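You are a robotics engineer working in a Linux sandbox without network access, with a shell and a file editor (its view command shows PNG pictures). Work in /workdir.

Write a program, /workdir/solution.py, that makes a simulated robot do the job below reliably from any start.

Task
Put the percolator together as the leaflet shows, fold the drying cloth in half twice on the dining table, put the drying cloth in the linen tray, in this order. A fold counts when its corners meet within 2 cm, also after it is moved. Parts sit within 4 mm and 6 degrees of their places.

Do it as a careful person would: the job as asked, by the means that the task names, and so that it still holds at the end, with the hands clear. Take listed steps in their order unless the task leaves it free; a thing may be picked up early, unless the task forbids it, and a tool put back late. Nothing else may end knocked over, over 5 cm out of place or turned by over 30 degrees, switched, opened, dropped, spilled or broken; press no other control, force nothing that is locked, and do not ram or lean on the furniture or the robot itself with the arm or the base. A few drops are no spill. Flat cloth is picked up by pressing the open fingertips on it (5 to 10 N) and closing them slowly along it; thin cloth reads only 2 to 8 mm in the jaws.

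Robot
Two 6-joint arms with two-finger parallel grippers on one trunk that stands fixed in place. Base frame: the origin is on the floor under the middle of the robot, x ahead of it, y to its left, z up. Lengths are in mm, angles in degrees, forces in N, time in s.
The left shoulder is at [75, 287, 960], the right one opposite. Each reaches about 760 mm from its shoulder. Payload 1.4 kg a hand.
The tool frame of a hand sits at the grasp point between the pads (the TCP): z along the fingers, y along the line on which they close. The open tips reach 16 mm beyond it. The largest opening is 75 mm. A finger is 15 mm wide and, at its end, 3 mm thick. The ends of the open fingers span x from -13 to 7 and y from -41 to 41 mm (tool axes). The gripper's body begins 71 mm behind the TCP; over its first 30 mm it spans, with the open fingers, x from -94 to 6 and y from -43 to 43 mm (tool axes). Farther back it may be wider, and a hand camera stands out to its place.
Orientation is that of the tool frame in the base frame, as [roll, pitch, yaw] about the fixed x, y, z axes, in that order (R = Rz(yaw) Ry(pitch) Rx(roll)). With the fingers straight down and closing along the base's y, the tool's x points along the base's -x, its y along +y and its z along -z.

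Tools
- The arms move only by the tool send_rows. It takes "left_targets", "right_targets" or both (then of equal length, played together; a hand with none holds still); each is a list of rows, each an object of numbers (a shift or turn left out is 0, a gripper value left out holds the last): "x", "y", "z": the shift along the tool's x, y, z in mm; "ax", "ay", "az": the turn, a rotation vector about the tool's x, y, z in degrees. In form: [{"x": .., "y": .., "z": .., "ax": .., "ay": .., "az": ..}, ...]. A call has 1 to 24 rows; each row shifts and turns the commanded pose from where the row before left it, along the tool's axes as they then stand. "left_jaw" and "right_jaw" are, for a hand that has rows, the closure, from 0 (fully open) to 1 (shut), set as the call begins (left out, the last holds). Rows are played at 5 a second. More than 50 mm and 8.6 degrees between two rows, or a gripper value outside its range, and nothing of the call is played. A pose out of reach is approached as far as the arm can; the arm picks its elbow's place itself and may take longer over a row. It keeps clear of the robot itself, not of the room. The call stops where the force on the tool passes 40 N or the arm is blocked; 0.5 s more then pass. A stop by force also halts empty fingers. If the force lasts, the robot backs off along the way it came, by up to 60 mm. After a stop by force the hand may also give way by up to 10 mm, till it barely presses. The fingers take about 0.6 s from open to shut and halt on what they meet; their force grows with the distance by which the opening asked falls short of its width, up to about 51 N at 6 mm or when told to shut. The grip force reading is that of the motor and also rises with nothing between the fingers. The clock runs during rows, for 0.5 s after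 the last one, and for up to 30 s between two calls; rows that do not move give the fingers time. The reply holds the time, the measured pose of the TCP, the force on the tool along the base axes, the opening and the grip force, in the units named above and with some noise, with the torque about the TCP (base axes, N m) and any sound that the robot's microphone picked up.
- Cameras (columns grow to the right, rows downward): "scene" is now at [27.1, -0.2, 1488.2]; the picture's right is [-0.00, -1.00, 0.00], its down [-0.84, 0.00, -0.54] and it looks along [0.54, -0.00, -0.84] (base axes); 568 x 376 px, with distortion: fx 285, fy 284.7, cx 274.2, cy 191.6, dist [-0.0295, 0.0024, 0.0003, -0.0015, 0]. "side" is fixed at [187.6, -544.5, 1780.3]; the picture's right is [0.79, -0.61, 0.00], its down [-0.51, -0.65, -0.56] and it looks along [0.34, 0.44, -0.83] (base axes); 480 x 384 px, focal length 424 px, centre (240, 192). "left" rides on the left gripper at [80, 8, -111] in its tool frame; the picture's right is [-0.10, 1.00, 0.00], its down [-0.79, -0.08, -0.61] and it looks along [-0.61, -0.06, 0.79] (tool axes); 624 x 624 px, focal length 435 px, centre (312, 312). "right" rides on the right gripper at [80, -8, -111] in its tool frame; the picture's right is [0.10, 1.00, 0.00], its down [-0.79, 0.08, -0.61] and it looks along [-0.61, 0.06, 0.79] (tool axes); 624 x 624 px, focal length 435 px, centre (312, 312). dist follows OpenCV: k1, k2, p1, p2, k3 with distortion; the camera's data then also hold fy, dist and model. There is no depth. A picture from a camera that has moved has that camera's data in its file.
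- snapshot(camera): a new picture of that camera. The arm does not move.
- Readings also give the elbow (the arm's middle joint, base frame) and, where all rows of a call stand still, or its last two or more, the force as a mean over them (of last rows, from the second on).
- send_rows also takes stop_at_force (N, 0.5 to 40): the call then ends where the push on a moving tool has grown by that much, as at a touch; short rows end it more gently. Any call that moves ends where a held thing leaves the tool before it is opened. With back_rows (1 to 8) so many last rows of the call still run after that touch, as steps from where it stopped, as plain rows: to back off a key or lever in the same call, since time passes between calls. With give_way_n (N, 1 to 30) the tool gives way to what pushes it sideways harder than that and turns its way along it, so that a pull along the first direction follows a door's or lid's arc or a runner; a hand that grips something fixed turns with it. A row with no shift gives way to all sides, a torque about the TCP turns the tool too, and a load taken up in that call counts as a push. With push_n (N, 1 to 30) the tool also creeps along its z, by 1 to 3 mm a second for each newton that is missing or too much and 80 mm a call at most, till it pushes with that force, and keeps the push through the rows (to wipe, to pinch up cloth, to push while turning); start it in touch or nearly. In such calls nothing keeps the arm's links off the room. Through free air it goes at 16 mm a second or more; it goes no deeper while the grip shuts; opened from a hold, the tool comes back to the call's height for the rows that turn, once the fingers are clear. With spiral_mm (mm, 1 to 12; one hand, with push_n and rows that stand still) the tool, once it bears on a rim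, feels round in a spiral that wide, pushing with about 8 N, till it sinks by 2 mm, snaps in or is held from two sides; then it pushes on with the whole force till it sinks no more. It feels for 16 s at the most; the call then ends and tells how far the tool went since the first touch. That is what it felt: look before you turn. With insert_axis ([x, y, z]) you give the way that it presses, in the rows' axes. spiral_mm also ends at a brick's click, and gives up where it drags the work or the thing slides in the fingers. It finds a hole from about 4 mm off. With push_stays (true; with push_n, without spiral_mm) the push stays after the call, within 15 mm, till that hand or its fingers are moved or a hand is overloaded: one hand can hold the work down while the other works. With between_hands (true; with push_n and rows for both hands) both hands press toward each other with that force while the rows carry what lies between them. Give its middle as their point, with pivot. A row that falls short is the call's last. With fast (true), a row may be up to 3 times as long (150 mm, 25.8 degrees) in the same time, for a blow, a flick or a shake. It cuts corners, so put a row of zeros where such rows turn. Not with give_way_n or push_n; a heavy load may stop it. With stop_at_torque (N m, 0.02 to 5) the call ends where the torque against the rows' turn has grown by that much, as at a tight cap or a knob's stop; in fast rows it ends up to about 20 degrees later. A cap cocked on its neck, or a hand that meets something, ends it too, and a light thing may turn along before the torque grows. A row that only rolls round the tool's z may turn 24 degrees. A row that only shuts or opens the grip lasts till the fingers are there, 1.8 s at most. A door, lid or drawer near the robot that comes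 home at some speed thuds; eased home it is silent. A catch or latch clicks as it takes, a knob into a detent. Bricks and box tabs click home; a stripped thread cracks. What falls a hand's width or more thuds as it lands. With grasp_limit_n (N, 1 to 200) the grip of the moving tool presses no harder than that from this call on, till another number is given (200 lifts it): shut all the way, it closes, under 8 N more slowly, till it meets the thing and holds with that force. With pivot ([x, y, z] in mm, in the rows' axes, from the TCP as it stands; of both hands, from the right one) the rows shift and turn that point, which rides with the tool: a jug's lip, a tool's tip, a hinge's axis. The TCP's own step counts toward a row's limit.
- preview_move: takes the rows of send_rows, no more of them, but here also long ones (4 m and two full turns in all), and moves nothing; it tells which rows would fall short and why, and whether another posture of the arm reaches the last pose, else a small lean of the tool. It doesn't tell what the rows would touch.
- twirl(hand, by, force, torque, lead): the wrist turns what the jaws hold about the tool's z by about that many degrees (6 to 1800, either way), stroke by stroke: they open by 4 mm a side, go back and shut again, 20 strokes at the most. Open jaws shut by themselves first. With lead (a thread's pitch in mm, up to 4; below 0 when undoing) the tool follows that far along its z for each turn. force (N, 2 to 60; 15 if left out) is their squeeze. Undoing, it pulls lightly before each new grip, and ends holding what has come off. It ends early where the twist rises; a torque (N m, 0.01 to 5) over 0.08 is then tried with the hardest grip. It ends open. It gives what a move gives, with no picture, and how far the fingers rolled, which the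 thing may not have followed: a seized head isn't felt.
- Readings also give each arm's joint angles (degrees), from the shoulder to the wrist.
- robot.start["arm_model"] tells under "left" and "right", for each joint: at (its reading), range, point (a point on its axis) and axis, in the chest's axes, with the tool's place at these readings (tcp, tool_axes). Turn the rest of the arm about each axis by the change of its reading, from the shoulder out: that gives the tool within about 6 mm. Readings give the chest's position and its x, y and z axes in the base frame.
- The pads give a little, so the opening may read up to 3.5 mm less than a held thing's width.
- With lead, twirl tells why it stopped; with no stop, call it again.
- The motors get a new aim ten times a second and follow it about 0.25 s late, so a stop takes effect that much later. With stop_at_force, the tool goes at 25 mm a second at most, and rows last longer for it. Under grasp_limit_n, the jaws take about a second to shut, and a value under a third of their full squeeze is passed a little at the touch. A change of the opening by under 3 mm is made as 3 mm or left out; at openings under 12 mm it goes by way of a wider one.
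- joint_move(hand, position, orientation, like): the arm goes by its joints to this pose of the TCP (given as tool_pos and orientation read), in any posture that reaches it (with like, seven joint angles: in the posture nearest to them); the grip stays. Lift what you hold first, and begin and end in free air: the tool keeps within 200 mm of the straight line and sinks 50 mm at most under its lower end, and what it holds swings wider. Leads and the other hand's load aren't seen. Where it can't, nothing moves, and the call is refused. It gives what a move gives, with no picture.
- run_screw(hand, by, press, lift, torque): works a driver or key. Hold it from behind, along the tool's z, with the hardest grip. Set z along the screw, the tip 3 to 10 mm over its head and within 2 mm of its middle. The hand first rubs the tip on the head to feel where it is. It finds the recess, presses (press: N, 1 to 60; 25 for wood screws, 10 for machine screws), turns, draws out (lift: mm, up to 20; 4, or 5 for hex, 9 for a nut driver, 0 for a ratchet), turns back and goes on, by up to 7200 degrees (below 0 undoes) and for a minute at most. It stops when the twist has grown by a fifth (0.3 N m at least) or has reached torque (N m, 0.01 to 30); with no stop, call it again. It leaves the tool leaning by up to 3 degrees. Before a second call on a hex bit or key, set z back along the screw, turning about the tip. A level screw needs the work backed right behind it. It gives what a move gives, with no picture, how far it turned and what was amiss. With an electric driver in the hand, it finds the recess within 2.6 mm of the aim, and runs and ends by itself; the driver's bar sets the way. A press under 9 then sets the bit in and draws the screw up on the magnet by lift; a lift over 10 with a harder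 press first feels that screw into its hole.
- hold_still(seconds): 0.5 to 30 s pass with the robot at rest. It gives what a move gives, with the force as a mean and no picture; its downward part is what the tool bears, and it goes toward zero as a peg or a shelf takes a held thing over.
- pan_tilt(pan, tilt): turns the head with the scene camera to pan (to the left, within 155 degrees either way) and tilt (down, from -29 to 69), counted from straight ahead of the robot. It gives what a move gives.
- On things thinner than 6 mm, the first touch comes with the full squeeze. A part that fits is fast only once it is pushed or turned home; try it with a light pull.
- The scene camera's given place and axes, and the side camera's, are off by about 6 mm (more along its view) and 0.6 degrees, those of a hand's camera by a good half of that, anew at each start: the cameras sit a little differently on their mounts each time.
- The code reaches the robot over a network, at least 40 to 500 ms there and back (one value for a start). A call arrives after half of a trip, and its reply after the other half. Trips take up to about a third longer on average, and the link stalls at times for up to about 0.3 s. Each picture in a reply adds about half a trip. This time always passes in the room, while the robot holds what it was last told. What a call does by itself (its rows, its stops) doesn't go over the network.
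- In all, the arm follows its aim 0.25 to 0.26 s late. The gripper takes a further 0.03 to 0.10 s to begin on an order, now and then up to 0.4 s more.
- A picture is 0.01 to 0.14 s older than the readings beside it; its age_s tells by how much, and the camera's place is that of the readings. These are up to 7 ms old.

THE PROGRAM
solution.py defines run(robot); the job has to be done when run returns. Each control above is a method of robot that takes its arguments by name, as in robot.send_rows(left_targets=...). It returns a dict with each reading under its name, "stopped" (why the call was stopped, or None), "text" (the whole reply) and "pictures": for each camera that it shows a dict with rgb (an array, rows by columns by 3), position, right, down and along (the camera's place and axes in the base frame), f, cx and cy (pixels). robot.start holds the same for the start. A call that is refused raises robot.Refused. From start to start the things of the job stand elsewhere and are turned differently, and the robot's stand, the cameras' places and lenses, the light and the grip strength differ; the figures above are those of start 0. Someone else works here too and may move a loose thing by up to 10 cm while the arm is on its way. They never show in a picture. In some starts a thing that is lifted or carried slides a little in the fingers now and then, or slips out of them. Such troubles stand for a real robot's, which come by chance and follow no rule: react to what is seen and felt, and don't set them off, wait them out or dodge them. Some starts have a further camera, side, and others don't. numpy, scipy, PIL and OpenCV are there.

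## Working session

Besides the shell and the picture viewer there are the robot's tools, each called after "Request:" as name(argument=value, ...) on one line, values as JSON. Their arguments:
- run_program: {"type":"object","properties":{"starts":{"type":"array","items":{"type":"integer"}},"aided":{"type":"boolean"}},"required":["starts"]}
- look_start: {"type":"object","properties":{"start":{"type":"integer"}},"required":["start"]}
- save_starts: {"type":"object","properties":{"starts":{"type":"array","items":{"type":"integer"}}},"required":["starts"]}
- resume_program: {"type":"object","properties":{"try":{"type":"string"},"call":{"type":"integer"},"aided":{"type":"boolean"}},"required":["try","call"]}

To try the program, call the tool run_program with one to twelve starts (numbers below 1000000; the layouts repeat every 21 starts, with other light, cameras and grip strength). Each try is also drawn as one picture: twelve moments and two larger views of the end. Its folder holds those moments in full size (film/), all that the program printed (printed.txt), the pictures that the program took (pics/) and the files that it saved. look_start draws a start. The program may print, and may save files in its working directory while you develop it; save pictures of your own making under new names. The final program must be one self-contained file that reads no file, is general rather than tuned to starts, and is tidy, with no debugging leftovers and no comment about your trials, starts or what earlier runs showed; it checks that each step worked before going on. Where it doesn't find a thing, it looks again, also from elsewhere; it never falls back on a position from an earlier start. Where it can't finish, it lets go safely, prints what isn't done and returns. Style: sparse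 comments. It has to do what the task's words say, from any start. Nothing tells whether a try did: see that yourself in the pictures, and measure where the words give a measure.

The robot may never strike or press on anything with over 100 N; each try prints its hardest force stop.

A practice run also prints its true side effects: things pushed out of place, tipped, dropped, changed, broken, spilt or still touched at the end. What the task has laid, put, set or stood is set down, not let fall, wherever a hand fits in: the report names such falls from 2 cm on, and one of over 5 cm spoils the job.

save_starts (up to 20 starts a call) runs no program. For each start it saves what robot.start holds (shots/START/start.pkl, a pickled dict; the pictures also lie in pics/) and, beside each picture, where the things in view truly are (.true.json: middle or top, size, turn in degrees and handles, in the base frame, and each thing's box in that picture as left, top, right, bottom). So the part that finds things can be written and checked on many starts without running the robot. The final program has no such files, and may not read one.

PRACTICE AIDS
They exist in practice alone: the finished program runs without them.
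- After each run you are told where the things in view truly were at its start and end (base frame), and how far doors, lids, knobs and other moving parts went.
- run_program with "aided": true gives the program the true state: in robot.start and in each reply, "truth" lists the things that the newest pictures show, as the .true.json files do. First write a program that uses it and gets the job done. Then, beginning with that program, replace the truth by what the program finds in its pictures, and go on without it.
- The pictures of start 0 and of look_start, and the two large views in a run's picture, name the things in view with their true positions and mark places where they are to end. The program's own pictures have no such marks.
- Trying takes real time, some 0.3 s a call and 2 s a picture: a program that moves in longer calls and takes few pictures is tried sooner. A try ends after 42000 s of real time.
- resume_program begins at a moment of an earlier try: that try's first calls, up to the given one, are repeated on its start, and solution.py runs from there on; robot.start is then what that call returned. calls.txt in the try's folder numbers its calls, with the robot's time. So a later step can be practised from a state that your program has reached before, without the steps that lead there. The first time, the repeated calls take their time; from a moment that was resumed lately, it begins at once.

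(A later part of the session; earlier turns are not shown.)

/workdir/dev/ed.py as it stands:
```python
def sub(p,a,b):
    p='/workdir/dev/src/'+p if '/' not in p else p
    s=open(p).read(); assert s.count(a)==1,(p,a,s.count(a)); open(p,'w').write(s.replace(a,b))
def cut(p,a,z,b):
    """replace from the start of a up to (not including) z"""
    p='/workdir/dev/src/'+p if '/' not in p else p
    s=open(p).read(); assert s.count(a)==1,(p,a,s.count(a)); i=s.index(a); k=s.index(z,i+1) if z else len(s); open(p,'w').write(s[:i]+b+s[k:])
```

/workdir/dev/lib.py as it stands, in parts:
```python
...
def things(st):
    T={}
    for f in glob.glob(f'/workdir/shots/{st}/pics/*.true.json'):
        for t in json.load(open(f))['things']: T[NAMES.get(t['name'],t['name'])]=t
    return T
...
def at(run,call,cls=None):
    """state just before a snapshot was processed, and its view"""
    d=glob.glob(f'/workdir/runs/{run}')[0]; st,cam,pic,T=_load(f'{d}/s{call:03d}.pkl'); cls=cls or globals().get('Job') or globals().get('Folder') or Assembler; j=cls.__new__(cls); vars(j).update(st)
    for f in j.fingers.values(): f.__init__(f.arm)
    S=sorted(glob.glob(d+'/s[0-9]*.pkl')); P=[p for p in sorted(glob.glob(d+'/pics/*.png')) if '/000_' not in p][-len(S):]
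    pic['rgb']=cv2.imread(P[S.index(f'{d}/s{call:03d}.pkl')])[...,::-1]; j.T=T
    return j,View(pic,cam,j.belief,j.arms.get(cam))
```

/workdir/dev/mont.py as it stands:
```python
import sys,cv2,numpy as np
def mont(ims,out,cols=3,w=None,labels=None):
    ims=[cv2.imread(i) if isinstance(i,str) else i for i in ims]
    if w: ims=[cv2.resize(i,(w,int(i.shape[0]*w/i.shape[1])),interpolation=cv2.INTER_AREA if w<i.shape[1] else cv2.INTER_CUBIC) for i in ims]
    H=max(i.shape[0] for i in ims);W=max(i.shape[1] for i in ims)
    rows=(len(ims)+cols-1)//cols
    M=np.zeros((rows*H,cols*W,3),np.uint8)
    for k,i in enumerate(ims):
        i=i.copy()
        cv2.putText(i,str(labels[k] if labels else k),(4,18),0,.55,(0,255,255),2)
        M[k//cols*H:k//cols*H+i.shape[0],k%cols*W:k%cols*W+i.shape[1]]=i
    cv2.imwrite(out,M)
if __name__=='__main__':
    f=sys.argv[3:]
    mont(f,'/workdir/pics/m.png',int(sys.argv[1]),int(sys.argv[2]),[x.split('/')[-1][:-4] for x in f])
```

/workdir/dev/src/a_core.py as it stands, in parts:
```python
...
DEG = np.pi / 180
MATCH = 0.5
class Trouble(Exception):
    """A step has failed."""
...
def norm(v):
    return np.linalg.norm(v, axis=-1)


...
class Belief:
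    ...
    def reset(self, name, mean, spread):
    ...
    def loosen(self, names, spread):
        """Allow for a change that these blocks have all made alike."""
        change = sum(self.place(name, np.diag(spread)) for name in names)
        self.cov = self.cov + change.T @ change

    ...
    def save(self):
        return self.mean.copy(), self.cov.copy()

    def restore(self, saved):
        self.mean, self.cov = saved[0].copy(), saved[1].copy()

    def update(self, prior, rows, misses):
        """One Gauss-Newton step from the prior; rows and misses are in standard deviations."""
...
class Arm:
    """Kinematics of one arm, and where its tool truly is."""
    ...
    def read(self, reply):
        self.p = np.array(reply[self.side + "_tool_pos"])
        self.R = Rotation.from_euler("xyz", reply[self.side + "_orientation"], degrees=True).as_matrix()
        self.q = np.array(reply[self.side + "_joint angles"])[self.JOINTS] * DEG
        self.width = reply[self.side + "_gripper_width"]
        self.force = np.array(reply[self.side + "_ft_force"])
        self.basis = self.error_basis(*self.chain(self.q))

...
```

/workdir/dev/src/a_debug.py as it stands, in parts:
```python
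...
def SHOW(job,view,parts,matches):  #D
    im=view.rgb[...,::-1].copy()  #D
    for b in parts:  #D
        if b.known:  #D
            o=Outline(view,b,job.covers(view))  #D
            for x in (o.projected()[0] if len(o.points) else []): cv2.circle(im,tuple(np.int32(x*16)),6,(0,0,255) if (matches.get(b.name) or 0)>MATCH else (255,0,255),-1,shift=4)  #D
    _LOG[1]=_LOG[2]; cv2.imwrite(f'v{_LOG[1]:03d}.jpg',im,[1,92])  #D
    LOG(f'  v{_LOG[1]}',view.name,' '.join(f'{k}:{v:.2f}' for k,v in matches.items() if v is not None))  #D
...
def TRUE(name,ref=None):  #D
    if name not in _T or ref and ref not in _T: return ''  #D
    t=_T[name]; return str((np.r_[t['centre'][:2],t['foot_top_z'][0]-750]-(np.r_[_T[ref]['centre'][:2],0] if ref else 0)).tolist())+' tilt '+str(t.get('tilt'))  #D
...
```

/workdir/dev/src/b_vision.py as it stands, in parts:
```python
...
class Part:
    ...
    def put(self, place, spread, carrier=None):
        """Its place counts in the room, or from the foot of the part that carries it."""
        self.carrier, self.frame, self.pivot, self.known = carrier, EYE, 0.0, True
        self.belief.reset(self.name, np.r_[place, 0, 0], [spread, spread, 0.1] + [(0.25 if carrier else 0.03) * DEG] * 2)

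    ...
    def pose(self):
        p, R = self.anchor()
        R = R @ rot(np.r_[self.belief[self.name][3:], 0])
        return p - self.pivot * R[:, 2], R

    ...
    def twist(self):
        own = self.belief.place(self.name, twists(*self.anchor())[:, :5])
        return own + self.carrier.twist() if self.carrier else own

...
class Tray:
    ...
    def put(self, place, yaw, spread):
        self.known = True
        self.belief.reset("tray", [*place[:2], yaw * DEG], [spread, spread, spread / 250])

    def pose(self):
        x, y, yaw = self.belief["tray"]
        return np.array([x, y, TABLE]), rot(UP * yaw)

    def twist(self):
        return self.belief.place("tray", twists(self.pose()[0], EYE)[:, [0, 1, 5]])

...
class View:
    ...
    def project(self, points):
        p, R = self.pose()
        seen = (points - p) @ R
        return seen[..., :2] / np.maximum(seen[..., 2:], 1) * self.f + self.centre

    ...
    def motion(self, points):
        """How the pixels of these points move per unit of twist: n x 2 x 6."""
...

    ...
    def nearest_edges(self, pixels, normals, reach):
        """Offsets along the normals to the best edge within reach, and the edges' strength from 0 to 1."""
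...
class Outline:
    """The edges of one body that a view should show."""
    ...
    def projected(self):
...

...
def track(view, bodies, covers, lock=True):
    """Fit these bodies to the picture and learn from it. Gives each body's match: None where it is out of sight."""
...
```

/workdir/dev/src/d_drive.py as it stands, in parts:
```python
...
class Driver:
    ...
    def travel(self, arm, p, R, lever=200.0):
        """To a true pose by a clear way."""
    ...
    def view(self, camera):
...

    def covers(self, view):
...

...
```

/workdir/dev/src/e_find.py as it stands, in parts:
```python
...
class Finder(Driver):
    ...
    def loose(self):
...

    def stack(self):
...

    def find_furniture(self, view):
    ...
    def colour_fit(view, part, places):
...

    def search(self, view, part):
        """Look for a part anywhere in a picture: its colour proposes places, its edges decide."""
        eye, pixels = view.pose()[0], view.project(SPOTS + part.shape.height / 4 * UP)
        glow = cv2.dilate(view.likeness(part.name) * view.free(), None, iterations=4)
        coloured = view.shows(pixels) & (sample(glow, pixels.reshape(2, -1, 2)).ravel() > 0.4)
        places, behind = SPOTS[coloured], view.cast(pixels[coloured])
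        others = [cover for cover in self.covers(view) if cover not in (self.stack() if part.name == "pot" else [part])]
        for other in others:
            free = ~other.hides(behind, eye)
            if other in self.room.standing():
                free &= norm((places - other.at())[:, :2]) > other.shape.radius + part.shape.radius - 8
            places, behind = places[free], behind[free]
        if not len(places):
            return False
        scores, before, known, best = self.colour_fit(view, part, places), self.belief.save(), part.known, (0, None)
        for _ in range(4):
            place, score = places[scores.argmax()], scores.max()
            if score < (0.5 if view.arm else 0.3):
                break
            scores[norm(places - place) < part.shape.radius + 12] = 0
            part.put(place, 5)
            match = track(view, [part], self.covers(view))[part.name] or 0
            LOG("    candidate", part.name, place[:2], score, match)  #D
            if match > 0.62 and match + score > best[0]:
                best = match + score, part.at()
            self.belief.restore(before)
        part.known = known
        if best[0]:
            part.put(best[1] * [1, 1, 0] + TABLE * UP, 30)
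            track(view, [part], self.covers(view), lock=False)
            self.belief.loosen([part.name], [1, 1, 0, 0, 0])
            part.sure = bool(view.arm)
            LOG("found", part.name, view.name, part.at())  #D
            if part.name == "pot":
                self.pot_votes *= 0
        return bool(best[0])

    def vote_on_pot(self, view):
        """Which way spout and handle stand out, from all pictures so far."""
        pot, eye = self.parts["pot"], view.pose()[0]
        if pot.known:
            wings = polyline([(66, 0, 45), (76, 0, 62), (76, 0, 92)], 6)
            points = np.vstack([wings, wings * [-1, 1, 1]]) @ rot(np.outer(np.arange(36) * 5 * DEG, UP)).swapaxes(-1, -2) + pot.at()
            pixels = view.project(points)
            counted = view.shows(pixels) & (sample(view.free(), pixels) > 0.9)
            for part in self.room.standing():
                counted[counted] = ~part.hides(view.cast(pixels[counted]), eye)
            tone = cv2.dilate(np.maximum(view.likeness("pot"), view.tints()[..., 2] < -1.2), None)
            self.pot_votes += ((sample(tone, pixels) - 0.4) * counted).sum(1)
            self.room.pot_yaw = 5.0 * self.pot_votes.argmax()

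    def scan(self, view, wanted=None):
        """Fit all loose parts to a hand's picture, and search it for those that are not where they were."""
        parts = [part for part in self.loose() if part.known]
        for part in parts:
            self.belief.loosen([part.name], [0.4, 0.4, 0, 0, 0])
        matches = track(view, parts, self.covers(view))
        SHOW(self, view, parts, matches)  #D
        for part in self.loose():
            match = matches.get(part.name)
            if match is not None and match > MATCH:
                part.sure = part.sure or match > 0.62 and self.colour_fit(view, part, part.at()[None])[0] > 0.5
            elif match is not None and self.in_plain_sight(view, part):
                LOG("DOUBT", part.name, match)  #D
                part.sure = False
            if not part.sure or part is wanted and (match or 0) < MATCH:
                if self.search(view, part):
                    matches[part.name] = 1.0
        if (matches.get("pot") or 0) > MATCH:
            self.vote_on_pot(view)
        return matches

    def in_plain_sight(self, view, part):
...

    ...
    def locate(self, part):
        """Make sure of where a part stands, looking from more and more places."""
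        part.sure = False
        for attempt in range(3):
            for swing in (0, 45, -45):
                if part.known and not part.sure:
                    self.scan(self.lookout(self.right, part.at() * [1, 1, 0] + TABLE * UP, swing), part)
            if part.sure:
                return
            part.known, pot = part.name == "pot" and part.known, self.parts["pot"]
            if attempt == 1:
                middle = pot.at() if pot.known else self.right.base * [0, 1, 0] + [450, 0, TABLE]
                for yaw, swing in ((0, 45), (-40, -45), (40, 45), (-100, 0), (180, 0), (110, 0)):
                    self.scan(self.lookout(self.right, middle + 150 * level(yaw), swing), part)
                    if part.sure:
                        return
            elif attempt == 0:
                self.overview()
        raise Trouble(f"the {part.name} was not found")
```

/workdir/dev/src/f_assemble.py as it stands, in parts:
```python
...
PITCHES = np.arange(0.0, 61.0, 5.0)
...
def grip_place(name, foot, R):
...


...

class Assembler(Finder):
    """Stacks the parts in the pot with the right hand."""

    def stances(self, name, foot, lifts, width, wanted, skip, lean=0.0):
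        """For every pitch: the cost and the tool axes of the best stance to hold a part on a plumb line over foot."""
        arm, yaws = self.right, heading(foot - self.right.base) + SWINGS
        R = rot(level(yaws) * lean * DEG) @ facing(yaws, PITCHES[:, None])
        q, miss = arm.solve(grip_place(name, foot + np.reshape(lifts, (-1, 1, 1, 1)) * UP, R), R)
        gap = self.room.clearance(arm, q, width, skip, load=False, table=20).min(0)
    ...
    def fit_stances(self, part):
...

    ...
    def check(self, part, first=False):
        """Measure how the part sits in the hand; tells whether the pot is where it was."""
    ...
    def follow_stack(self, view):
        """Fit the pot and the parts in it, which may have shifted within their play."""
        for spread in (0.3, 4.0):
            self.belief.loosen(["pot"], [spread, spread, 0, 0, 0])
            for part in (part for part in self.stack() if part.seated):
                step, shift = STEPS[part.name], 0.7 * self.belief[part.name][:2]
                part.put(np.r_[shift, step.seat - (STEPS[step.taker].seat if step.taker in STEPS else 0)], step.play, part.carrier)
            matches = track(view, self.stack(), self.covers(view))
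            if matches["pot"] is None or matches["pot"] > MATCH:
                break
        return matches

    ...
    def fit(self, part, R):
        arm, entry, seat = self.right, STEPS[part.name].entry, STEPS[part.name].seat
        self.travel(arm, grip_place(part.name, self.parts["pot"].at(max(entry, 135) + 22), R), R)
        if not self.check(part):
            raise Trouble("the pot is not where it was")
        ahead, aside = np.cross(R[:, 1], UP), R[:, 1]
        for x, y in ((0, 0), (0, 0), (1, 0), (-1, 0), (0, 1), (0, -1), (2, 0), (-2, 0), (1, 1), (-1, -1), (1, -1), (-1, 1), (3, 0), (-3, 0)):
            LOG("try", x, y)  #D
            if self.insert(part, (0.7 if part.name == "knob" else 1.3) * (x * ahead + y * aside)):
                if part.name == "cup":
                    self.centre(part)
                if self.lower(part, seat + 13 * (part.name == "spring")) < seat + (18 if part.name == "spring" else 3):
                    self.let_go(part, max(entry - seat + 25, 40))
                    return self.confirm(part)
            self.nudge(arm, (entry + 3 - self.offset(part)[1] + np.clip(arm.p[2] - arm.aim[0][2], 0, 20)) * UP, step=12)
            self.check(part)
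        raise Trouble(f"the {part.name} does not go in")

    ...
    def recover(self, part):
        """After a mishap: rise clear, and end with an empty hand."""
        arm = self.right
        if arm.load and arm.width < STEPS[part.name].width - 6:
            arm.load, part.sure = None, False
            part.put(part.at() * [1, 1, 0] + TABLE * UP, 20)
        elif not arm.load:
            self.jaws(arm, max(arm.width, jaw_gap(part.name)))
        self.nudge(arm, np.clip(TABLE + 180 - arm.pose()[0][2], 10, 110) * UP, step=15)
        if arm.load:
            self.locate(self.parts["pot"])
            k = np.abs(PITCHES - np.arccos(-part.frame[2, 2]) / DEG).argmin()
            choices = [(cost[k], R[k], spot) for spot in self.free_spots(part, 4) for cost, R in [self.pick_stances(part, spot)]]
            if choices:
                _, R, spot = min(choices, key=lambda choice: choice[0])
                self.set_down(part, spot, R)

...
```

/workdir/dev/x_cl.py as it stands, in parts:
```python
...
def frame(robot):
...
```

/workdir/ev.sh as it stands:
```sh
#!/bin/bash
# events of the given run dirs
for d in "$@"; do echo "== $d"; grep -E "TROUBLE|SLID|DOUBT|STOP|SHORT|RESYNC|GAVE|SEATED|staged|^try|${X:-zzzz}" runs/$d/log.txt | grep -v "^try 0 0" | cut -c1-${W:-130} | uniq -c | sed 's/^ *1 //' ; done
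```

Request:
run_program(starts=[22,23,25,27,29,30,31,37], aided=true)

```text
start 22: the program ran to its end; ended at 306 s after 230 calls; force stops 0; side effects: none; picture: runs/092_start22/film.png
truly, at the start (base frame, mm): coffee pot middle [507.0, -254.0, 807.0], turned 1.0 degrees; pump stem middle [470.0, -411.0, 815.0], turned -105.0 degrees; copper spring middle [635.0, -153.0, 760.0], turned -149.0 degrees; coffee filter cup middle [356.0, -335.0, 770.0], turned -121.0 degrees; spreader plate middle [315.0, -232.0, 757.0], turned -161.0 degrees; coffee pot lid middle [706.0, -316.0, 773.0], turned -22.0 degrees; amber knob middle [565.0, -398.0, 765.0], turned -72.0 degrees; drying cloth middle [446.0, 39.0, 751.0], its own corners [[295.0, -163.0, 751.0], [576.0, -169.0, 751.0], [591.0, 233.0, 751.0], [309.0, 239.0, 751.0]], 100% lying open; dining table top [571.0, 30.0, 750.0], turned -90.0 degrees; linen tray top [465.0, 404.0, 757.0], turned -74.0 degrees
truly, at the end (base frame, mm): coffee pot middle [507.0, -254.0, 807.0], turned 1.0 degrees; pump stem middle [509.0, -254.0, 819.0], turned -83.0 degrees; copper spring middle [509.0, -255.0, 815.0], turned -147.0 degrees; coffee filter cup middle [509.0, -254.0, 845.0], turned -107.0 degrees; spreader plate middle [510.0, -254.0, 872.0], turned -169.0 degrees; coffee pot lid middle [508.0, -255.0, 881.0], turned -15.0 degrees; amber knob middle [508.0, -255.0, 910.0], turned -54.0 degrees; drying cloth middle [446.0, 39.0, 751.0], its own corners [[295.0, -163.0, 751.0], [576.0, -169.0, 751.0], [591.0, 233.0, 751.0], [309.0, 239.0, 751.0]], 100% lying open; dining table top [571.0, 30.0, 750.0], turned -90.0 degrees; linen tray top [465.0, 404.0, 757.0], turned -74.0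 degrees; linen tray middle [465.0, 404.0, 765.0], turned -74.0 degrees

start 23: the program ran to its end; ended at 363 s after 246 calls; force stops 0; side effects: none; picture: runs/092_start23/film.png
truly, at the start (base frame, mm): coffee pot middle [456.0, -267.0, 807.0], turned -1.0 degrees; pump stem middle [338.0, -400.0, 815.0], turned 165.0 degrees; copper spring middle [645.0, -360.0, 760.0], turned 36.0 degrees; coffee filter cup middle [234.0, -426.0, 770.0], turned -76.0 degrees; spreader plate middle [266.0, -219.0, 757.0], turned 1.0 degrees; coffee pot lid middle [470.0, -401.0, 773.0], turned -155.0 degrees; amber knob middle [236.0, -337.0, 765.0], turned 2.0 degrees; drying cloth middle [375.0, 41.0, 751.0], its own corners [[226.0, -164.0, 751.0], [508.0, -166.0, 751.0], [517.0, 237.0, 751.0], [235.0, 239.0, 751.0]], 100% lying open; dining table top [471.0, 30.0, 750.0], turned -90.0 degrees; linen tray top [417.0, 411.0, 757.0], turned -99.0 degrees; leaflet middle [666.0, 38.0, 883.0], turned -87.0 degrees
truly, at the end (base frame, mm): coffee pot middle [456.0, -267.0, 807.0], turned -1.0 degrees; pump stem middle [457.0, -267.0, 819.0], turned -170.0 degrees; copper spring middle [456.0, -267.0, 815.0], turned 44.0 degrees; coffee filter cup middle [457.0, -267.0, 845.0], turned -34.0 degrees; spreader plate middle [457.0, -267.0, 872.0], turned -46.0 degrees; coffee pot lid middle [456.0, -267.0, 881.0], turned -135.0 degrees; amber knob middle [456.0, -267.0, 910.0], turned 88.0 degrees; drying cloth middle [375.0, 41.0, 751.0], its own corners [[226.0, -164.0, 751.0], [508.0, -166.0, 751.0], [517.0, 237.0, 751.0], [235.0, 239.0, 751.0]], 100% lying open; dining table top [471.0, 30.0, 750.0], turned -90.0 degrees; linen tray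 top [417.0, 411.0, 757.0], turned -99.0 degrees; linen tray middle [417.0, 411.0, 765.0], turned -99.0 degrees

start 25: the program ran to its end; ended at 277 s after 210 calls; force stops 0; side effects: none; picture: runs/092_start25/film.png
truly, at the start (base frame, mm): coffee pot middle [443.0, -278.0, 807.0], turned 8.0 degrees; pump stem middle [507.0, -398.0, 815.0], turned -179.0 degrees; copper spring middle [290.0, -318.0, 760.0], turned 38.0 degrees; coffee filter cup middle [314.0, -401.0, 770.0], turned -95.0 degrees; spreader plate middle [288.0, -234.0, 757.0], turned 104.0 degrees; coffee pot lid middle [664.0, -326.0, 773.0], turned -96.0 degrees; amber knob middle [641.0, -231.0, 765.0], turned 152.0 degrees; drying cloth middle [458.0, 44.0, 751.0], its own corners [[315.0, -164.0, 751.0], [595.0, -158.0, 751.0], [595.0, 243.0, 751.0], [314.0, 239.0, 751.0]], 100% lying open; dining table top [521.0, 30.0, 750.0], turned -90.0 degrees; linen tray top [436.0, 393.0, 757.0], turned -105.0 degrees
truly, at the end (base frame, mm): coffee pot middle [443.0, -278.0, 807.0], turned 8.0 degrees; pump stem middle [444.0, -278.0, 819.0], turned -163.0 degrees; copper spring middle [445.0, -277.0, 815.0], turned 84.0 degrees; coffee filter cup middle [445.0, -278.0, 845.0], turned -73.0 degrees; spreader plate middle [445.0, -278.0, 872.0], turned 71.0 degrees; coffee pot lid middle [444.0, -277.0, 881.0], turned -91.0 degrees; amber knob middle [444.0, -278.0, 910.0], turned 169.0 degrees; drying cloth middle [458.0, 44.0, 751.0], its own corners [[315.0, -164.0, 751.0], [595.0, -158.0, 751.0], [595.0, 243.0, 751.0], [314.0, 239.0, 751.0]], 100% lying open; dining table top [521.0, 30.0, 750.0], turned -90.0 degrees; linen tray top [436.0, 393.0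, 757.0], turned -105.0 degrees; linen tray middle [436.0, 393.0, 765.0], turned -105.0 degrees

start 27: the program crashed; ended at 20 s after 15 calls; force stops 0; side effects: none; picture: runs/092_start27/film.png
truly, at the start (base frame, mm): coffee pot middle [487.0, -236.0, 807.0], turned 3.0 degrees; pump stem middle [512.0, -406.0, 815.0], turned 93.0 degrees; copper spring middle [496.0, -329.0, 760.0], turned 169.0 degrees; coffee filter cup middle [375.0, -390.0, 770.0], turned 106.0 degrees; spreader plate middle [342.0, -212.0, 757.0], turned 168.0 degrees; coffee pot lid middle [645.0, -381.0, 773.0], turned 155.0 degrees; amber knob middle [322.0, -305.0, 765.0], turned 36.0 degrees; drying cloth middle [475.0, 41.0, 751.0], its own corners [[326.0, -164.0, 751.0], [608.0, -166.0, 751.0], [617.0, 237.0, 751.0], [335.0, 239.0, 751.0]], 100% lying open; dining table top [571.0, 30.0, 750.0], turned -90.0 degrees; linen tray top [556.0, 380.0, 757.0], turned -96.0 degrees
truly, at the end (base frame, mm): coffee pot middle [487.0, -236.0, 807.0], turned 3.0 degrees; pump stem middle [512.0, -406.0, 815.0], turned 93.0 degrees; copper spring middle [496.0, -329.0, 760.0], turned 169.0 degrees; coffee filter cup middle [375.0, -390.0, 770.0], turned 106.0 degrees; spreader plate middle [342.0, -212.0, 757.0], turned 168.0 degrees; coffee pot lid middle [645.0, -381.0, 773.0], turned 155.0 degrees; amber knob middle [322.0, -305.0, 765.0], turned 36.0 degrees; drying cloth middle [475.0, 41.0, 751.0], its own corners [[326.0, -164.0, 751.0], [608.0, -166.0, 751.0], [617.0, 237.0, 751.0], [335.0, 239.0, 751.0]], 100% lying open; dining table top [571.0, 30.0, 750.0], turned -90.0 degrees; linen tray top [556.0, 380.0, 757.0], turned -96.0 degrees
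Traceback (most recent call last):
  File "solution.py", line 1422, in run
    j.survey()
    ~~~~~~~~^^
  File "solution.py", line 962, in survey
    self.overview()
    ~~~~~~~~~~~~~^^
  File "solution.py", line 973, in overview
    self.find_furniture(self.scene)
    ~~~~~~~~~~~~~~~~~~~^^^^^^^^^^^^
  File "solution.py", line 998, in find_furniture
    LOG("tray fit", match, self.belief["tray"], TRUE("tray"))  #D
                                                ~~~~^^^^^^^^
  File "solution.py", line 240, in TRUE
    t=_T[name]; return str((np.r_[t['centre'][:2],t['foot_top_z'][0]-750]-(np.r_[_T[ref]['centre'][:2],0] if ref else 0)).tolist())+' tilt '+str(t.get('tilt'))  #D
                                  ~^^^^^^^^^^
KeyError: 'centre'

start 29: the program ran to its end; ended at 263 s after 209 calls; force stops 0; side effects: none; picture: runs/092_start29/film.png
truly, at the start (base frame, mm): coffee pot middle [490.0, -292.0, 807.0], turned 0.0 degrees; pump stem middle [509.0, -425.0, 815.0], turned -64.0 degrees; copper spring middle [624.0, -312.0, 760.0], turned 56.0 degrees; coffee filter cup middle [337.0, -428.0, 770.0], turned -3.0 degrees; spreader plate middle [353.0, -271.0, 757.0], turned -86.0 degrees; coffee pot lid middle [744.0, -415.0, 773.0], turned -176.0 degrees; amber knob middle [342.0, -354.0, 765.0], turned -100.0 degrees; drying cloth middle [452.0, -20.0, 751.0], its own corners [[303.0, -224.0, 751.0], [584.0, -227.0, 751.0], [595.0, 175.0, 751.0], [313.0, 179.0, 751.0]], 100% lying open; dining table top [571.0, -20.0, 750.0], turned -90.0 degrees; linen tray top [471.0, 368.0, 757.0], turned -84.0 degrees
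truly, at the end (base frame, mm): coffee pot middle [490.0, -291.0, 807.0], turned 0.0 degrees; pump stem middle [492.0, -292.0, 819.0], turned -50.0 degrees; copper spring middle [491.0, -292.0, 815.0], turned 114.0 degrees; coffee filter cup middle [492.0, -292.0, 845.0], turned 23.0 degrees; spreader plate middle [492.0, -292.0, 872.0], turned 178.0 degrees; coffee pot lid middle [491.0, -292.0, 881.0], turned -165.0 degrees; amber knob middle [490.0, -292.0, 910.0], turned -77.0 degrees; drying cloth middle [452.0, -20.0, 751.0], its own corners [[303.0, -224.0, 751.0], [584.0, -227.0, 751.0], [595.0, 175.0, 751.0], [313.0, 179.0, 751.0]], 100% lying open; dining table top [571.0, -20.0, 750.0], turned -90.0 degrees; linen tray top [471.0, 368.0, 757.0], turned -84.0 degrees; linen tray middle [471.0, 368.0, 765.0], turned -84.0 degrees

start 30: the program ran to its end; ended at 614 s after 373 calls; force stops 0; side effects: none; picture: runs/092_start30/film.png
truly, at the start (base frame, mm): coffee pot middle [454.0, -232.0, 807.0], turned 1.0 degrees; pump stem middle [410.0, -376.0, 815.0], turned -79.0 degrees; copper spring middle [705.0, -376.0, 760.0], turned 97.0 degrees; coffee filter cup middle [659.0, -264.0, 770.0], turned -146.0 degrees; spreader plate middle [306.0, -292.0, 757.0], turned -115.0 degrees; coffee pot lid middle [537.0, -380.0, 773.0], turned -87.0 degrees; amber knob middle [322.0, -377.0, 765.0], turned -147.0 degrees; drying cloth middle [451.0, 44.0, 751.0], its own corners [[290.0, -150.0, 751.0], [570.0, -171.0, 751.0], [605.0, 230.0, 751.0], [325.0, 251.0, 751.0]], 100% lying open; dining table top [521.0, 30.0, 750.0], turned -90.0 degrees; linen tray top [528.0, 390.0, 757.0], turned -79.0 degrees
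truly, at the end (base frame, mm): coffee pot middle [454.0, -232.0, 807.0], turned 1.0 degrees; pump stem middle [456.0, -233.0, 819.0], turned -51.0 degrees; copper spring middle [456.0, -232.0, 815.0], turned 60.0 degrees; coffee filter cup middle [457.0, -232.0, 845.0], turned -159.0 degrees; spreader plate middle [457.0, -233.0, 872.0], turned -87.0 degrees; coffee pot lid middle [457.0, -232.0, 881.0], turned -67.0 degrees; amber knob middle [467.0, -377.0, 765.0], turned -138.0 degrees; drying cloth middle [451.0, 44.0, 751.0], its own corners [[290.0, -150.0, 751.0], [570.0, -171.0, 751.0], [605.0, 230.0, 751.0], [325.0, 251.0, 751.0]], 100% lying open; dining table top [521.0, 30.0, 750.0], turned -90.0 degrees; linen tray top [528.0, 390.0, 757.0], turned -79.0 degrees; linen tray middle [528.0, 390.0, 765.0], turned -79.0 degrees
GAVE UP the knob is not in its place

start 31: the program ran to its end; ended at 288 s after 239 calls; force stops 0; side effects: none; picture: runs/092_start31/film.png
truly, at the start (base frame, mm): coffee pot middle [439.0, -165.0, 807.0], turned 0.0 degrees; pump stem middle [533.0, -307.0, 815.0], turned -88.0 degrees; copper spring middle [610.0, -173.0, 760.0], turned -75.0 degrees; coffee filter cup middle [391.0, -300.0, 770.0], turned 173.0 degrees; spreader plate middle [302.0, -123.0, 757.0], turned -76.0 degrees; coffee pot lid middle [706.0, -254.0, 773.0], turned 8.0 degrees; amber knob middle [279.0, -277.0, 765.0], turned -35.0 degrees; drying cloth middle [429.0, 120.0, 751.0], its own corners [[288.0, -89.0, 751.0], [569.0, -82.0, 751.0], [564.0, 321.0, 751.0], [283.0, 313.0, 751.0]], 100% lying open; dining table top [521.0, 130.0, 750.0], turned -90.0 degrees; linen tray top [520.0, 511.0, 757.0],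 turned -93.0 degrees
truly, at the end (base frame, mm): coffee pot middle [440.0, -165.0, 807.0], turned 1.0 degrees; pump stem middle [441.0, -165.0, 819.0], turned -66.0 degrees; copper spring middle [441.0, -165.0, 815.0], turned -88.0 degrees; coffee filter cup middle [441.0, -164.0, 845.0], turned -165.0 degrees; spreader plate middle [442.0, -165.0, 872.0], turned -93.0 degrees; coffee pot lid middle [440.0, -166.0, 881.0], turned 27.0 degrees; amber knob middle [440.0, -166.0, 910.0], turned -60.0 degrees; drying cloth middle [429.0, 120.0, 751.0], its own corners [[288.0, -89.0, 751.0], [569.0, -82.0, 751.0], [564.0, 321.0, 751.0], [283.0, 313.0, 751.0]], 100% lying open; dining table top [521.0, 130.0, 750.0], turned -90.0 degrees; linen tray top [520.0, 511.0, 757.0], turned -93.0 degrees; linen tray middle [520.0, 511.0, 765.0], turned -93.0 degrees

start 37: the program crashed; ended at 18 s after 14 calls; force stops 0; side effects: none; picture: runs/092_start37/film.png
truly, at the start (base frame, mm): coffee pot middle [496.0, -295.0, 807.0], turned 9.0 degrees; pump stem middle [468.0, -444.0, 815.0], turned -78.0 degrees; copper spring middle [665.0, -277.0, 760.0], turned 85.0 degrees; coffee filter cup middle [365.0, -463.0, 770.0], turned -82.0 degrees; spreader plate middle [346.0, -265.0, 757.0], turned -80.0 degrees; coffee pot lid middle [767.0, -355.0, 773.0], turned -67.0 degrees; amber knob middle [342.0, -349.0, 765.0], turned 96.0 degrees; drying cloth middle [505.0, -23.0, 751.0], its own corners [[378.0, -241.0, 751.0], [657.0, -215.0, 751.0], [626.0, 186.0, 751.0], [346.0, 160.0, 751.0]], 100% lying open; dining table top [571.0, -20.0, 750.0], turned -90.0 degrees; linen tray top [510.0, 322.0, 757.0], turned -92.0 degrees
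truly, at the end (base frame, mm): coffee pot middle [496.0, -295.0, 807.0], turned 9.0 degrees; pump stem middle [468.0, -444.0, 815.0], turned -78.0 degrees; copper spring middle [665.0, -277.0, 760.0], turned 85.0 degrees; coffee filter cup middle [365.0, -463.0, 770.0], turned -82.0 degrees; spreader plate middle [346.0, -265.0, 757.0], turned -80.0 degrees; coffee pot lid middle [767.0, -355.0, 773.0], turned -67.0 degrees; amber knob middle [342.0, -349.0, 765.0], turned 96.0 degrees; drying cloth middle [505.0, -23.0, 751.0], its own corners [[378.0, -241.0, 751.0], [657.0, -215.0, 751.0], [626.0, 186.0, 751.0], [346.0, 160.0, 751.0]], 100% lying open; dining table top [571.0, -20.0, 750.0], turned -90.0 degrees; linen tray top [510.0, 322.0, 757.0], turned -92.0 degrees
Traceback (most recent call last):
  File "solution.py", line 1422, in run
    j.survey()
    ~~~~~~~~^^
  File "solution.py", line 962, in survey
    self.overview()
    ~~~~~~~~~~~~~^^
  File "solution.py", line 973, in overview
    self.find_furniture(self.scene)
    ~~~~~~~~~~~~~~~~~~~^^^^^^^^^^^^
  File "solution.py", line 998, in find_furniture
    LOG("tray fit", match, self.belief["tray"], TRUE("tray"))  #D
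                                                ~~~~^^^^^^^^
  File "solution.py", line 240, in TRUE
    t=_T[name]; return str((np.r_[t['centre'][:2],t['foot_top_z'][0]-750]-(np.r_[_T[ref]['centre'][:2],0] if ref else 0)).tolist())+' tilt '+str(t.get('tilt'))  #D
                                  ~^^^^^^^^^^
KeyError: 'centre'
```

```bash
cd /workdir; W=100 ./ev.sh $(ls runs | grep ^092) | grep -vE "SEATED (spring|stem|cup|lid)"
```

```text
== 092_start22
SLID [ 9.3  -0.33 -0.81  0.03 -0.02] [ 8.8   0.52 -0.65  0.04  0.02]
SEATED plate [  1.9   -0.24 115.03] [3.0, 0.0, 115.0] tilt 0
RESYNC [4.59 0.98 7.1 ] [ 0.13 -1.47  0.01]
RESYNC [-5.63 -1.29 -4.95] [-0.2   1.05 -0.01]
SEATED knob [ -0.57  -1.4  145.37] [1.0, -1.0, 145.0] tilt 0
== 092_start23
DOUBT pot 0.47
DOUBT pot 0.49
DOUBT pot 0.39
DOUBT pot 0.25
DOUBT pot 0.47
DOUBT pot 0.4
SEATED plate [ -0.16  -0.12 115.  ] [1.0, 0.0, 115.0] tilt 0
SEATED knob [ -0.17  -0.21 145.39] [0.0, 0.0, 145.0] tilt 0
== 092_start25
SEATED plate [  1.26  -0.21 115.15] [2.0, 0.0, 115.0] tilt 0
SEATED knob [ -0.65  -0.05 145.41] [1.0, 0.0, 145.0] tilt 0
== 092_start27
== 092_start29
SLID [2.25 0.   0.   0.   0.  ] [ 1.82 -0.57  4.49  0.02 -0.02]
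SEATED plate [  0.45  -0.69 115.06] [2.0, -1.0, 115.0] tilt 0
SEATED knob [ -1.01  -1.1  145.4 ] [0.0, -1.0, 145.0] tilt 0
== 092_start30
DOUBT cup 0.17
SHORT right hand out of reach, approached as far as the arm can: row 3 (row 3: the arm is stretched;
SHORT right hand out of reach, approached as far as the arm can: row 1 (row 1: the arm is stretched;
SHORT right hand out of reach, approached as far as the arm can: row 3 (row 3: the arm is stretched;
SLID [3.49 0.   0.   0.   0.  ] [ 6.29 -0.    1.86  0.   -0.05]
RESYNC [ 2.7   2.19 -8.82] [-0.18  0.78 -0.12]
RESYNC [-4.53 -3.67 -4.01] [-0.25  0.17 -0.24]
SEATED plate [  1.1   -1.77 115.06] [3.0, -1.0, 115.0] tilt 0
RESYNC [-1.41  3.82  7.26] [ 0.07 -1.2   0.35]
      2 TROUBLE the pot is not where it was
RESYNC [ 0.03 -0.41 -7.22] [ 0.16  1.15 -0.29]
TROUBLE the pot is not where it was
RESYNC [ 2.22 -1.65  6.7 ] [-0.33 -0.88  0.05]
      4 TROUBLE the pot is not where it was
GAVE UP the knob is not in its place
== 092_start31
SLID [4.93 0.   0.   0.   0.  ] [ 8.29  1.03  1.83 -0.05 -0.07]
SLID [ 8.29  1.03  1.83 -0.05 -0.07] [ 7.95  2.23  1.16 -0.07 -0.01]
STOP stopped in row 4 (right hand): the held thing left the tool; the commanded pose is now the meas
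TROUBLE the right arm was stopped on its way: stopped in row 4 (right hand): the held thing left the
SEATED plate [  1.02  -0.2  115.09] [2.0, 0.0, 115.0] tilt 0
SEATED knob [ -1.11  -2.   145.44] [0.0, -1.0, 145.0] tilt 0
== 092_start37
```

```bash
cd /workdir; sed -i "s/    if name not in _T or ref and ref not in _T: return ''  #D/    if 'centre' not in _T.get(name,{}) or ref and 'centre' not in _T.get(ref,{}): return ''  #D/" dev/src/a_debug.py; grep -B2 -E "DOUBT pot" runs/092_start23/log.txt | grep "^  v" | tr '\n' '|'; echo; grep -B3 "TROUBLE the pot" runs/092_start30/log.txt | grep "^  v" | tr '\n' '|'; echo; grep -A2 -B1 -E "SLID" runs/092_start3[01]/log.txt -h | cut -c1-130 | grep -v "^   t"
```

```text
  v17 right pot:0.47 lid:0.67|  v19 right pot:0.49 lid:0.98 plate:1.00 spring:0.97|  v21 right pot:0.39 lid:0.91 stem:0.74 spring:1.00|  v25 right pot:0.25 lid:0.75 spring:1.00|  v27 right pot:0.47 lid:1.00 plate:0.84 spring:0.97|  v29 right pot:0.40 lid:0.90 stem:0.96 spring:1.00|
  v214 right pot:0.48 lid:0.98 knob:0.88|  v240 right pot:0.36 lid:0.98 knob:0.92|  v265 right pot:0.43 lid:0.98 knob:0.94|  v290 right pot:0.42 lid:0.99 knob:0.88|  v314 right pot:0.35 lid:0.99 knob:0.90|  v338 right pot:0.40 lid:0.98 knob:0.88|  v363 right pot:0.42 lid:0.98 knob:0.90|
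SLID [3.49 0.   0.   0.   0.  ] [ 6.29 -0.    1.86  0.   -0.05]
  v71 right spring:0.90
   off [ 244.18 -138.38] 1.28 tilt [-17.49  10.88] F -0.9 hand [ 6.29 -0.    1.86] [ 0.14 -2.8 ]
--
SLID [4.93 0.   0.   0.   0.  ] [ 8.29  1.03  1.83 -0.05 -0.07]
  v77 right spring:0.59
   off [171.88  -9.57] 26.97 tilt [-4.35  1.59] F -0.5 hand [8.29 1.03 1.83] [-3.13 -3.8 ]
--
SLID [ 8.29  1.03  1.83 -0.05 -0.07] [ 7.95  2.23  1.16 -0.07 -0.01]
  v93 right pot:0.67 stem:0.67 spring:0.62
   off [-1.5   0.69] 65.05 tilt [2.17 1.62] F 0.6 hand [7.95 2.23 1.16] [-3.83 -0.55]
```

```bash
cd /workdir/dev; cat > p9.py <<'E'
exec(open('/workdir/dev/lib.py').read())
ims=[]; a=sys.argv[1:]
for run,k,n in zip(a[::3],a[1::3],a[2::3]):
    j,v=at(run,int(k)); p=j.parts[n]
    if isinstance(p.carrier,Arm): j.belief.reset(n,p.hold,[.5,.7,.8,.02,.03])
    print(track(v,[p],j.covers(v)))
    c=v.project(p.at(p.shape.height/2)); h=int(max(p.shape.radius*1.6,p.shape.height*.8)*v.f/norm(p.at()-v.pose()[0])); z=440/(2*h)
    im=np.uint8(255*(cv2.warpAffine(v.rgb[...,::-1],np.float32([[z,0,220-z*c[0]],[0,z,220-z*c[1]]]),(440,440),flags=cv2.INTER_CUBIC)/255)**.7)
    o=Outline(v,p,j.covers(v)); px,nr,_,_=o.projected(); off,st=v.nearest_edges(px,nr,2)
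    for x,e,b in zip(px,off,st): cv2.circle(im,tuple(np.int32(((x-c)*z+220)*16)),14,(0,255,0) if abs(e)<.9 and b>.2 else (0,0,255) if b>.2 else (255,0,255),-1,shift=4)
    ims.append(im[::-1,::-1])
mont(ims,'/workdir/pics/m.png',3)
E
python3 p9.py 092_start23 17 pot 092_start23 25 pot 092_start30 240 pot 092_start31 77 spring 092_start31 93 spring 092_start30 71 spring
```

```text
{'pot': 0.46800992}
{'pot': 0.2358646}
{'pot': 0.27642658}
{'spring': 0.62505704}
{'spring': 0.4470663}
{'spring': 0.5906182}
```

View /workdir/pics/m.png

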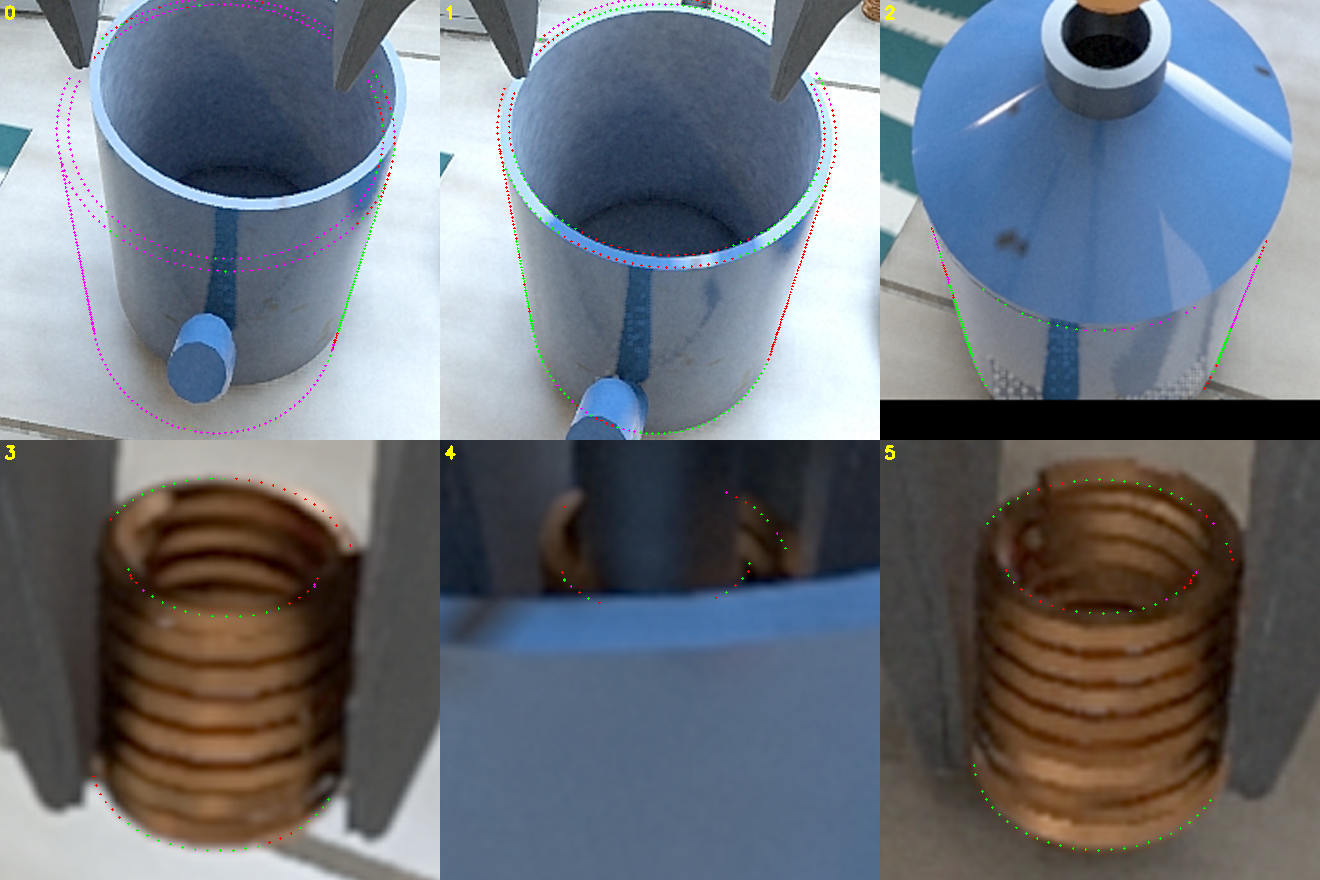

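```bash
cd /workdir; sed -n '/^leaflet/,/KEEP stem/p' runs/092_start23/log.txt | grep -vE "^   t|^route|^tray|^leaflet" | cut -c1-90 | grep -vE "candidate (spring|knob|plate|cup)" | head -64; grep -A1 SLID runs/092_start29/log.txt | cut -c1-100
```

```text
    candidate pot [ 438. -252.] 0.79 0.65
    candidate pot [ 234. -424.] 0.4 0.33
    candidate pot [ 394. -212.] 0.38 0.34
    candidate pot [ 426. -376.] 0.34 0.26
found pot scene [ 436.68 -259.88  750.  ]
    candidate lid [ 442. -392.] 0.62 0.88
    candidate lid [ 566. -100.] 0.33 0.22
found lid scene [ 447.83 -389.34  750.  ]
found cup scene [ 217.03 -418.78  750.  ]
found plate scene [ 249.42 -213.27  750.  ]
    candidate stem [ 318. -392.] 0.66 0.87
    candidate stem [ 294. -344.] 0.31 0.27
found stem scene [ 321.9  -390.38  750.  ]
found knob scene [ 221.87 -329.3   750.  ]
found spring scene [ 620.27 -349.3   750.  ]
  v15 scene 
  v17 right pot:0.47 lid:0.67
DOUBT pot 0.47
    candidate pot [ 446. -260.] 0.73 0.39
  v19 right pot:0.49 lid:0.98 plate:1.00 spring:0.97
DOUBT pot 0.49
    candidate pot [ 450. -252.] 0.78 0.49
  v21 right pot:0.39 lid:0.91 stem:0.74 spring:1.00
DOUBT pot 0.39
    candidate pot [ 458. -264.] 0.65 0.4
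    candidate pot [ 454. -264.] 0.8 0.7
    candidate pot [ 410. -224.] 0.41 0.31
found pot scene [ 449.27 -261.83  749.99]
found cup scene [ 229.5  -422.94  750.  ]
found plate scene [ 259.91 -216.44  750.  ]
found knob scene [ 231.84 -334.31  750.  ]
  v23 scene 
  v25 right pot:0.25 lid:0.75 spring:1.00
DOUBT pot 0.25
    candidate pot [ 442. -264.] 0.7 0.07
  v27 right pot:0.47 lid:1.00 plate:0.84 spring:0.97
DOUBT pot 0.47
    candidate pot [ 450. -256.] 0.77 0.4
  v29 right pot:0.40 lid:0.90 stem:0.96 spring:1.00
DOUBT pot 0.4
    candidate pot [ 442. -260.] 0.64 0.24
  v31 right pot:0.93 spring:0.85
  v33 right pot:0.99 lid:0.97 spring:0.91
  v35 right pot:1.00
  v37 right pot:0.73 lid:0.92 stem:0.95 spring:0.97
  v39 right pot:1.00 lid:0.86 cup:0.98 plate:1.00 stem:0.94 knob:0.79 spring:0.96
  v41 right pot:0.94 lid:0.89 plate:0.94 stem:0.69 knob:0.82 spring:1.00
SURVEY pot [ 451.45 -264.2 ] [456.0, -267.0, 0.0] tilt 0
SURVEY stem [ 333.18 -398.32] [338.0, -400.0, 0.0] tilt 0
SURVEY spring [ 637.84 -356.42] [645.0, -360.0, 0.0] tilt 0
SURVEY cup [ 229.74 -425.45] [234.0, -426.0, 0.0] tilt 0
SURVEY plate [ 260.58 -218.38] [266.0, -219.0, 0.0] tilt 0
SURVEY lid [ 464.45 -398.24] [470.0, -401.0, 0.0] tilt 0
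SURVEY knob [ 231.78 -335.84] [236.0, -337.0, 0.0] tilt 0
SURVEY 175.0 -1.0
KEEP stem call 41
SLID [2.25 0.   0.   0.   0.  ] [ 1.82 -0.57  4.49  0.02 -0.02]
  v65 right pot:0.60 spring:0.84
```

```bash
cd /workdir/dev; python3 - <<'E'
from ed import *
e='e_find.py'
cut(e,'        scores, before, known, best =','    def vote_on_pot','''        scores, before, known, best = self.colour_fit(view, part, places), self.belief.save(), part.known, (0, None)
        for _ in range(4):
            place, score = places[scores.argmax()], scores.max()
            if score < (0.5 if view.arm else 0.3):
                break
            scores[norm(places - place) < part.shape.radius + 12] = 0
            part.put(place, 40)
            middle = part.at(part.shape.height / 2)
            sight = view.motion(middle[None])[0] @ (part.twist() - view.twist())
            self.belief.update(self.belief.save(), sight * norm(middle - eye) / view.f / (2 + part.shape.height / 40), np.zeros(2))
            match = self.follow(view, [part])[part.name] or 0
            LOG("    candidate", part.name, place[:2], score, match)  #D
            if match > 0.62 and match + score > best[0]:
                best = match + score, self.belief.save()
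            self.belief.restore(before)
        part.known = known or bool(best[0])
        if best[0]:
            self.belief.restore(best[1])
            self.belief.loosen([part.name], [1, 1, 0, 0, 0])
            part.sure = bool(view.arm)
            LOG("found", part.name, view.name, part.at())  #D
            if part.name == "pot":
                self.pot_votes *= 0
        return bool(best[0])

''')
sub(e,'''    def search(self, view, part):
''','''    def follow(self, view, parts):
        """Fit these parts to a picture. Once the lid hides the pot, it speaks for it."""
        lid = self.parts["lid"]
        covered = lid.seated and lid.carrier in parts
        matches = track(view, [lid] * covered + [part for part in parts if not (covered and part is lid)], self.covers(view))
        if covered and (matches["lid"] or 0) > (matches["pot"] or 0):
            matches["pot"] = matches["lid"]
        return matches

    def search(self, view, part):
''')
cut(e,'        parts = [part for part in self.loose() if part.known]\n','        if (matches.get("pot")','''        parts = [part for part in self.loose() if part.sure]
        for part in parts:
            self.belief.loosen([part.name], [0.4, 0.4, 0, 0, 0])
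        matches = self.follow(view, parts)
        for part in self.loose():
            match = matches.get(part.name)
            if match is not None and match < MATCH and self.in_plain_sight(view, part):
                LOG("DOUBT", part.name, match)  #D
                part.sure = False
            if (not part.sure or part is wanted and (match or 0) < MATCH) and self.search(view, part):
                matches[part.name] = 1.0
        for part in self.loose():
            if part.known and not part.sure and part.name not in matches:
                before, match = self.belief.save(), self.follow(view, [part])[part.name] or 0
                part.sure = match > 0.75 and self.colour_fit(view, part, part.at()[None])[0] > 0.2
                if part.sure:
                    matches[part.name] = match
                else:
                    self.belief.restore(before)
        SHOW(self, view, self.loose(), matches)  #D
''')
f='f_assemble.py'
sub(f,'matches = track(view, self.stack(), self.covers(view))','matches = self.follow(view, self.stack())')
cut(f,'''        self.travel(arm, grip_place(part.name, self.parts["pot"].at(max(entry, 135)''','        ahead, aside =','''        for attempt in range(3):
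            self.travel(arm, grip_place(part.name, self.parts["pot"].at(max(entry, 135) + 22), R), R)
            if self.check(part):
                break
            LOG("POT LOST")  #D
            self.locate(self.parts["pot"])
            cost, R = (column[held_pitch(part)] for column in self.fit_stances(part))
            if cost > 60 or attempt == 2:
                raise Trouble("the pot is not where it was")
''')
sub(f,'k = np.abs(PITCHES - np.arccos(-part.frame[2, 2]) / DEG).argmin()','k = held_pitch(part)')
sub(f,'''class Assembler(''','''def held_pitch(part):
    return np.abs(PITCHES - np.arccos(-part.frame[2, 2]) / DEG).argmin()


class Assembler(''')
E
cat > p12.py <<'E'
exec(open('/workdir/dev/lib.py').read())
import re
LOG=lambda *a,**k:None; SHOW=lambda *a:None
# replay the survey's hand views with the present code
for d in sorted(glob.glob('/workdir/runs/09[12]_*'))[int(sys.argv[1])::2]:
    run=d.split('/')[-1]; L=open(d+'/log.txt').read().split('KEEP stem')[0]; ks=[int(k) for k in re.findall(r'v(\d+) (?:right|scene)',L)][:3]
    if not ks: continue
    j,v=at(run,ks[0]); j.find_furniture(v)
    for p in j.loose(): j.search(v,p)
    out=[]
    for k in ks[1:]:
        j2,v2=at(run,k)
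        if not v2.arm: continue
        for a in('q','basis','width','p','R'): setattr(j.right,a,getattr(j2.right,a))
        v2.belief=j.belief; v2.arm=j.right; j.belief.reset('right play',0,Arm.PLAY); m=j.scan(v2); out.append(' '.join(f'{n[:3]}:{x:.1f}' for n,x in m.items() if x is not None))
    T=things(int(run.split('start')[1])%21); E={n:(p.at()[:2]-T[n]['centre'][:2]) for n,p in j.parts.items() if p.sure}; mu=np.median(list(E.values()),0)
    print(run,out,mu.round(),{n[:3]:int(norm(e-mu)) for n,e in E.items() if norm(e-mu)>3})
E
export OMP_NUM_THREADS=1 OPENBLAS_NUM_THREADS=1; python3 p12.py 0 > /tmp/a.txt 2>&1 & python3 p12.py 1 > /tmp/b.txt 2>&1; wait; cat /tmp/a.txt /tmp/b.txt | cut -c1-200
```

```text
091_start11 ['pot:1.0 ste:1.0', 'lid:1.0 spr:1.0'] [6. 4.] {'ste': 67}
091_start14 ['pot:1.0 ste:1.0 lid:0.9', 'pot:1.0 ste:0.6 cup:1.0 kno:1.0'] [-4. -0.] {'lid': 3}
091_start7 ['pot:1.0 lid:1.0 spr:1.0', 'pot:1.0 lid:0.8 spr:0.8 cup:1.0 ste:1.0 kno:1.0'] [ 9. -3.] {}
092_start22 ['pot:1.0 kno:1.0 ste:0.8', 'lid:1.0 spr:1.0'] [-7. -7.] {'spr': 4}
092_start25 ['pot:1.0 ste:1.0 kno:1.0 lid:0.8', 'lid:0.9 kno:0.8'] [ 3. -4.] {}
092_start29 ['pot:1.0 ste:1.0', 'lid:1.0'] [2. 5.] {}
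092_start31 ['pot:1.0 ste:1.0 spr:1.0', 'spr:0.9 lid:0.9'] [ 0. -8.] {}
091_start12 ['ste:1.0 pot:0.9', 'lid:1.0'] [-5. -8.] {'ste': 4, 'lid': 10}
091_start5 ['kno:1.0 ste:0.9', 'kno:0.9 lid:1.0'] [11. -5.] {}
091_start8 ['pot:1.0 ste:1.0', 'lid:1.0'] [ 3. -0.] {}
092_start23 ['pot:1.0 lid:1.0', 'pot:0.9 lid:1.0 spr:1.0'] [ 3. -0.] {}
092_start30 ['pot:1.0 lid:1.0 spr:1.0 ste:1.0', 'spr:0.9 cup:1.0'] [-7. -4.] {'pot': 3}
```

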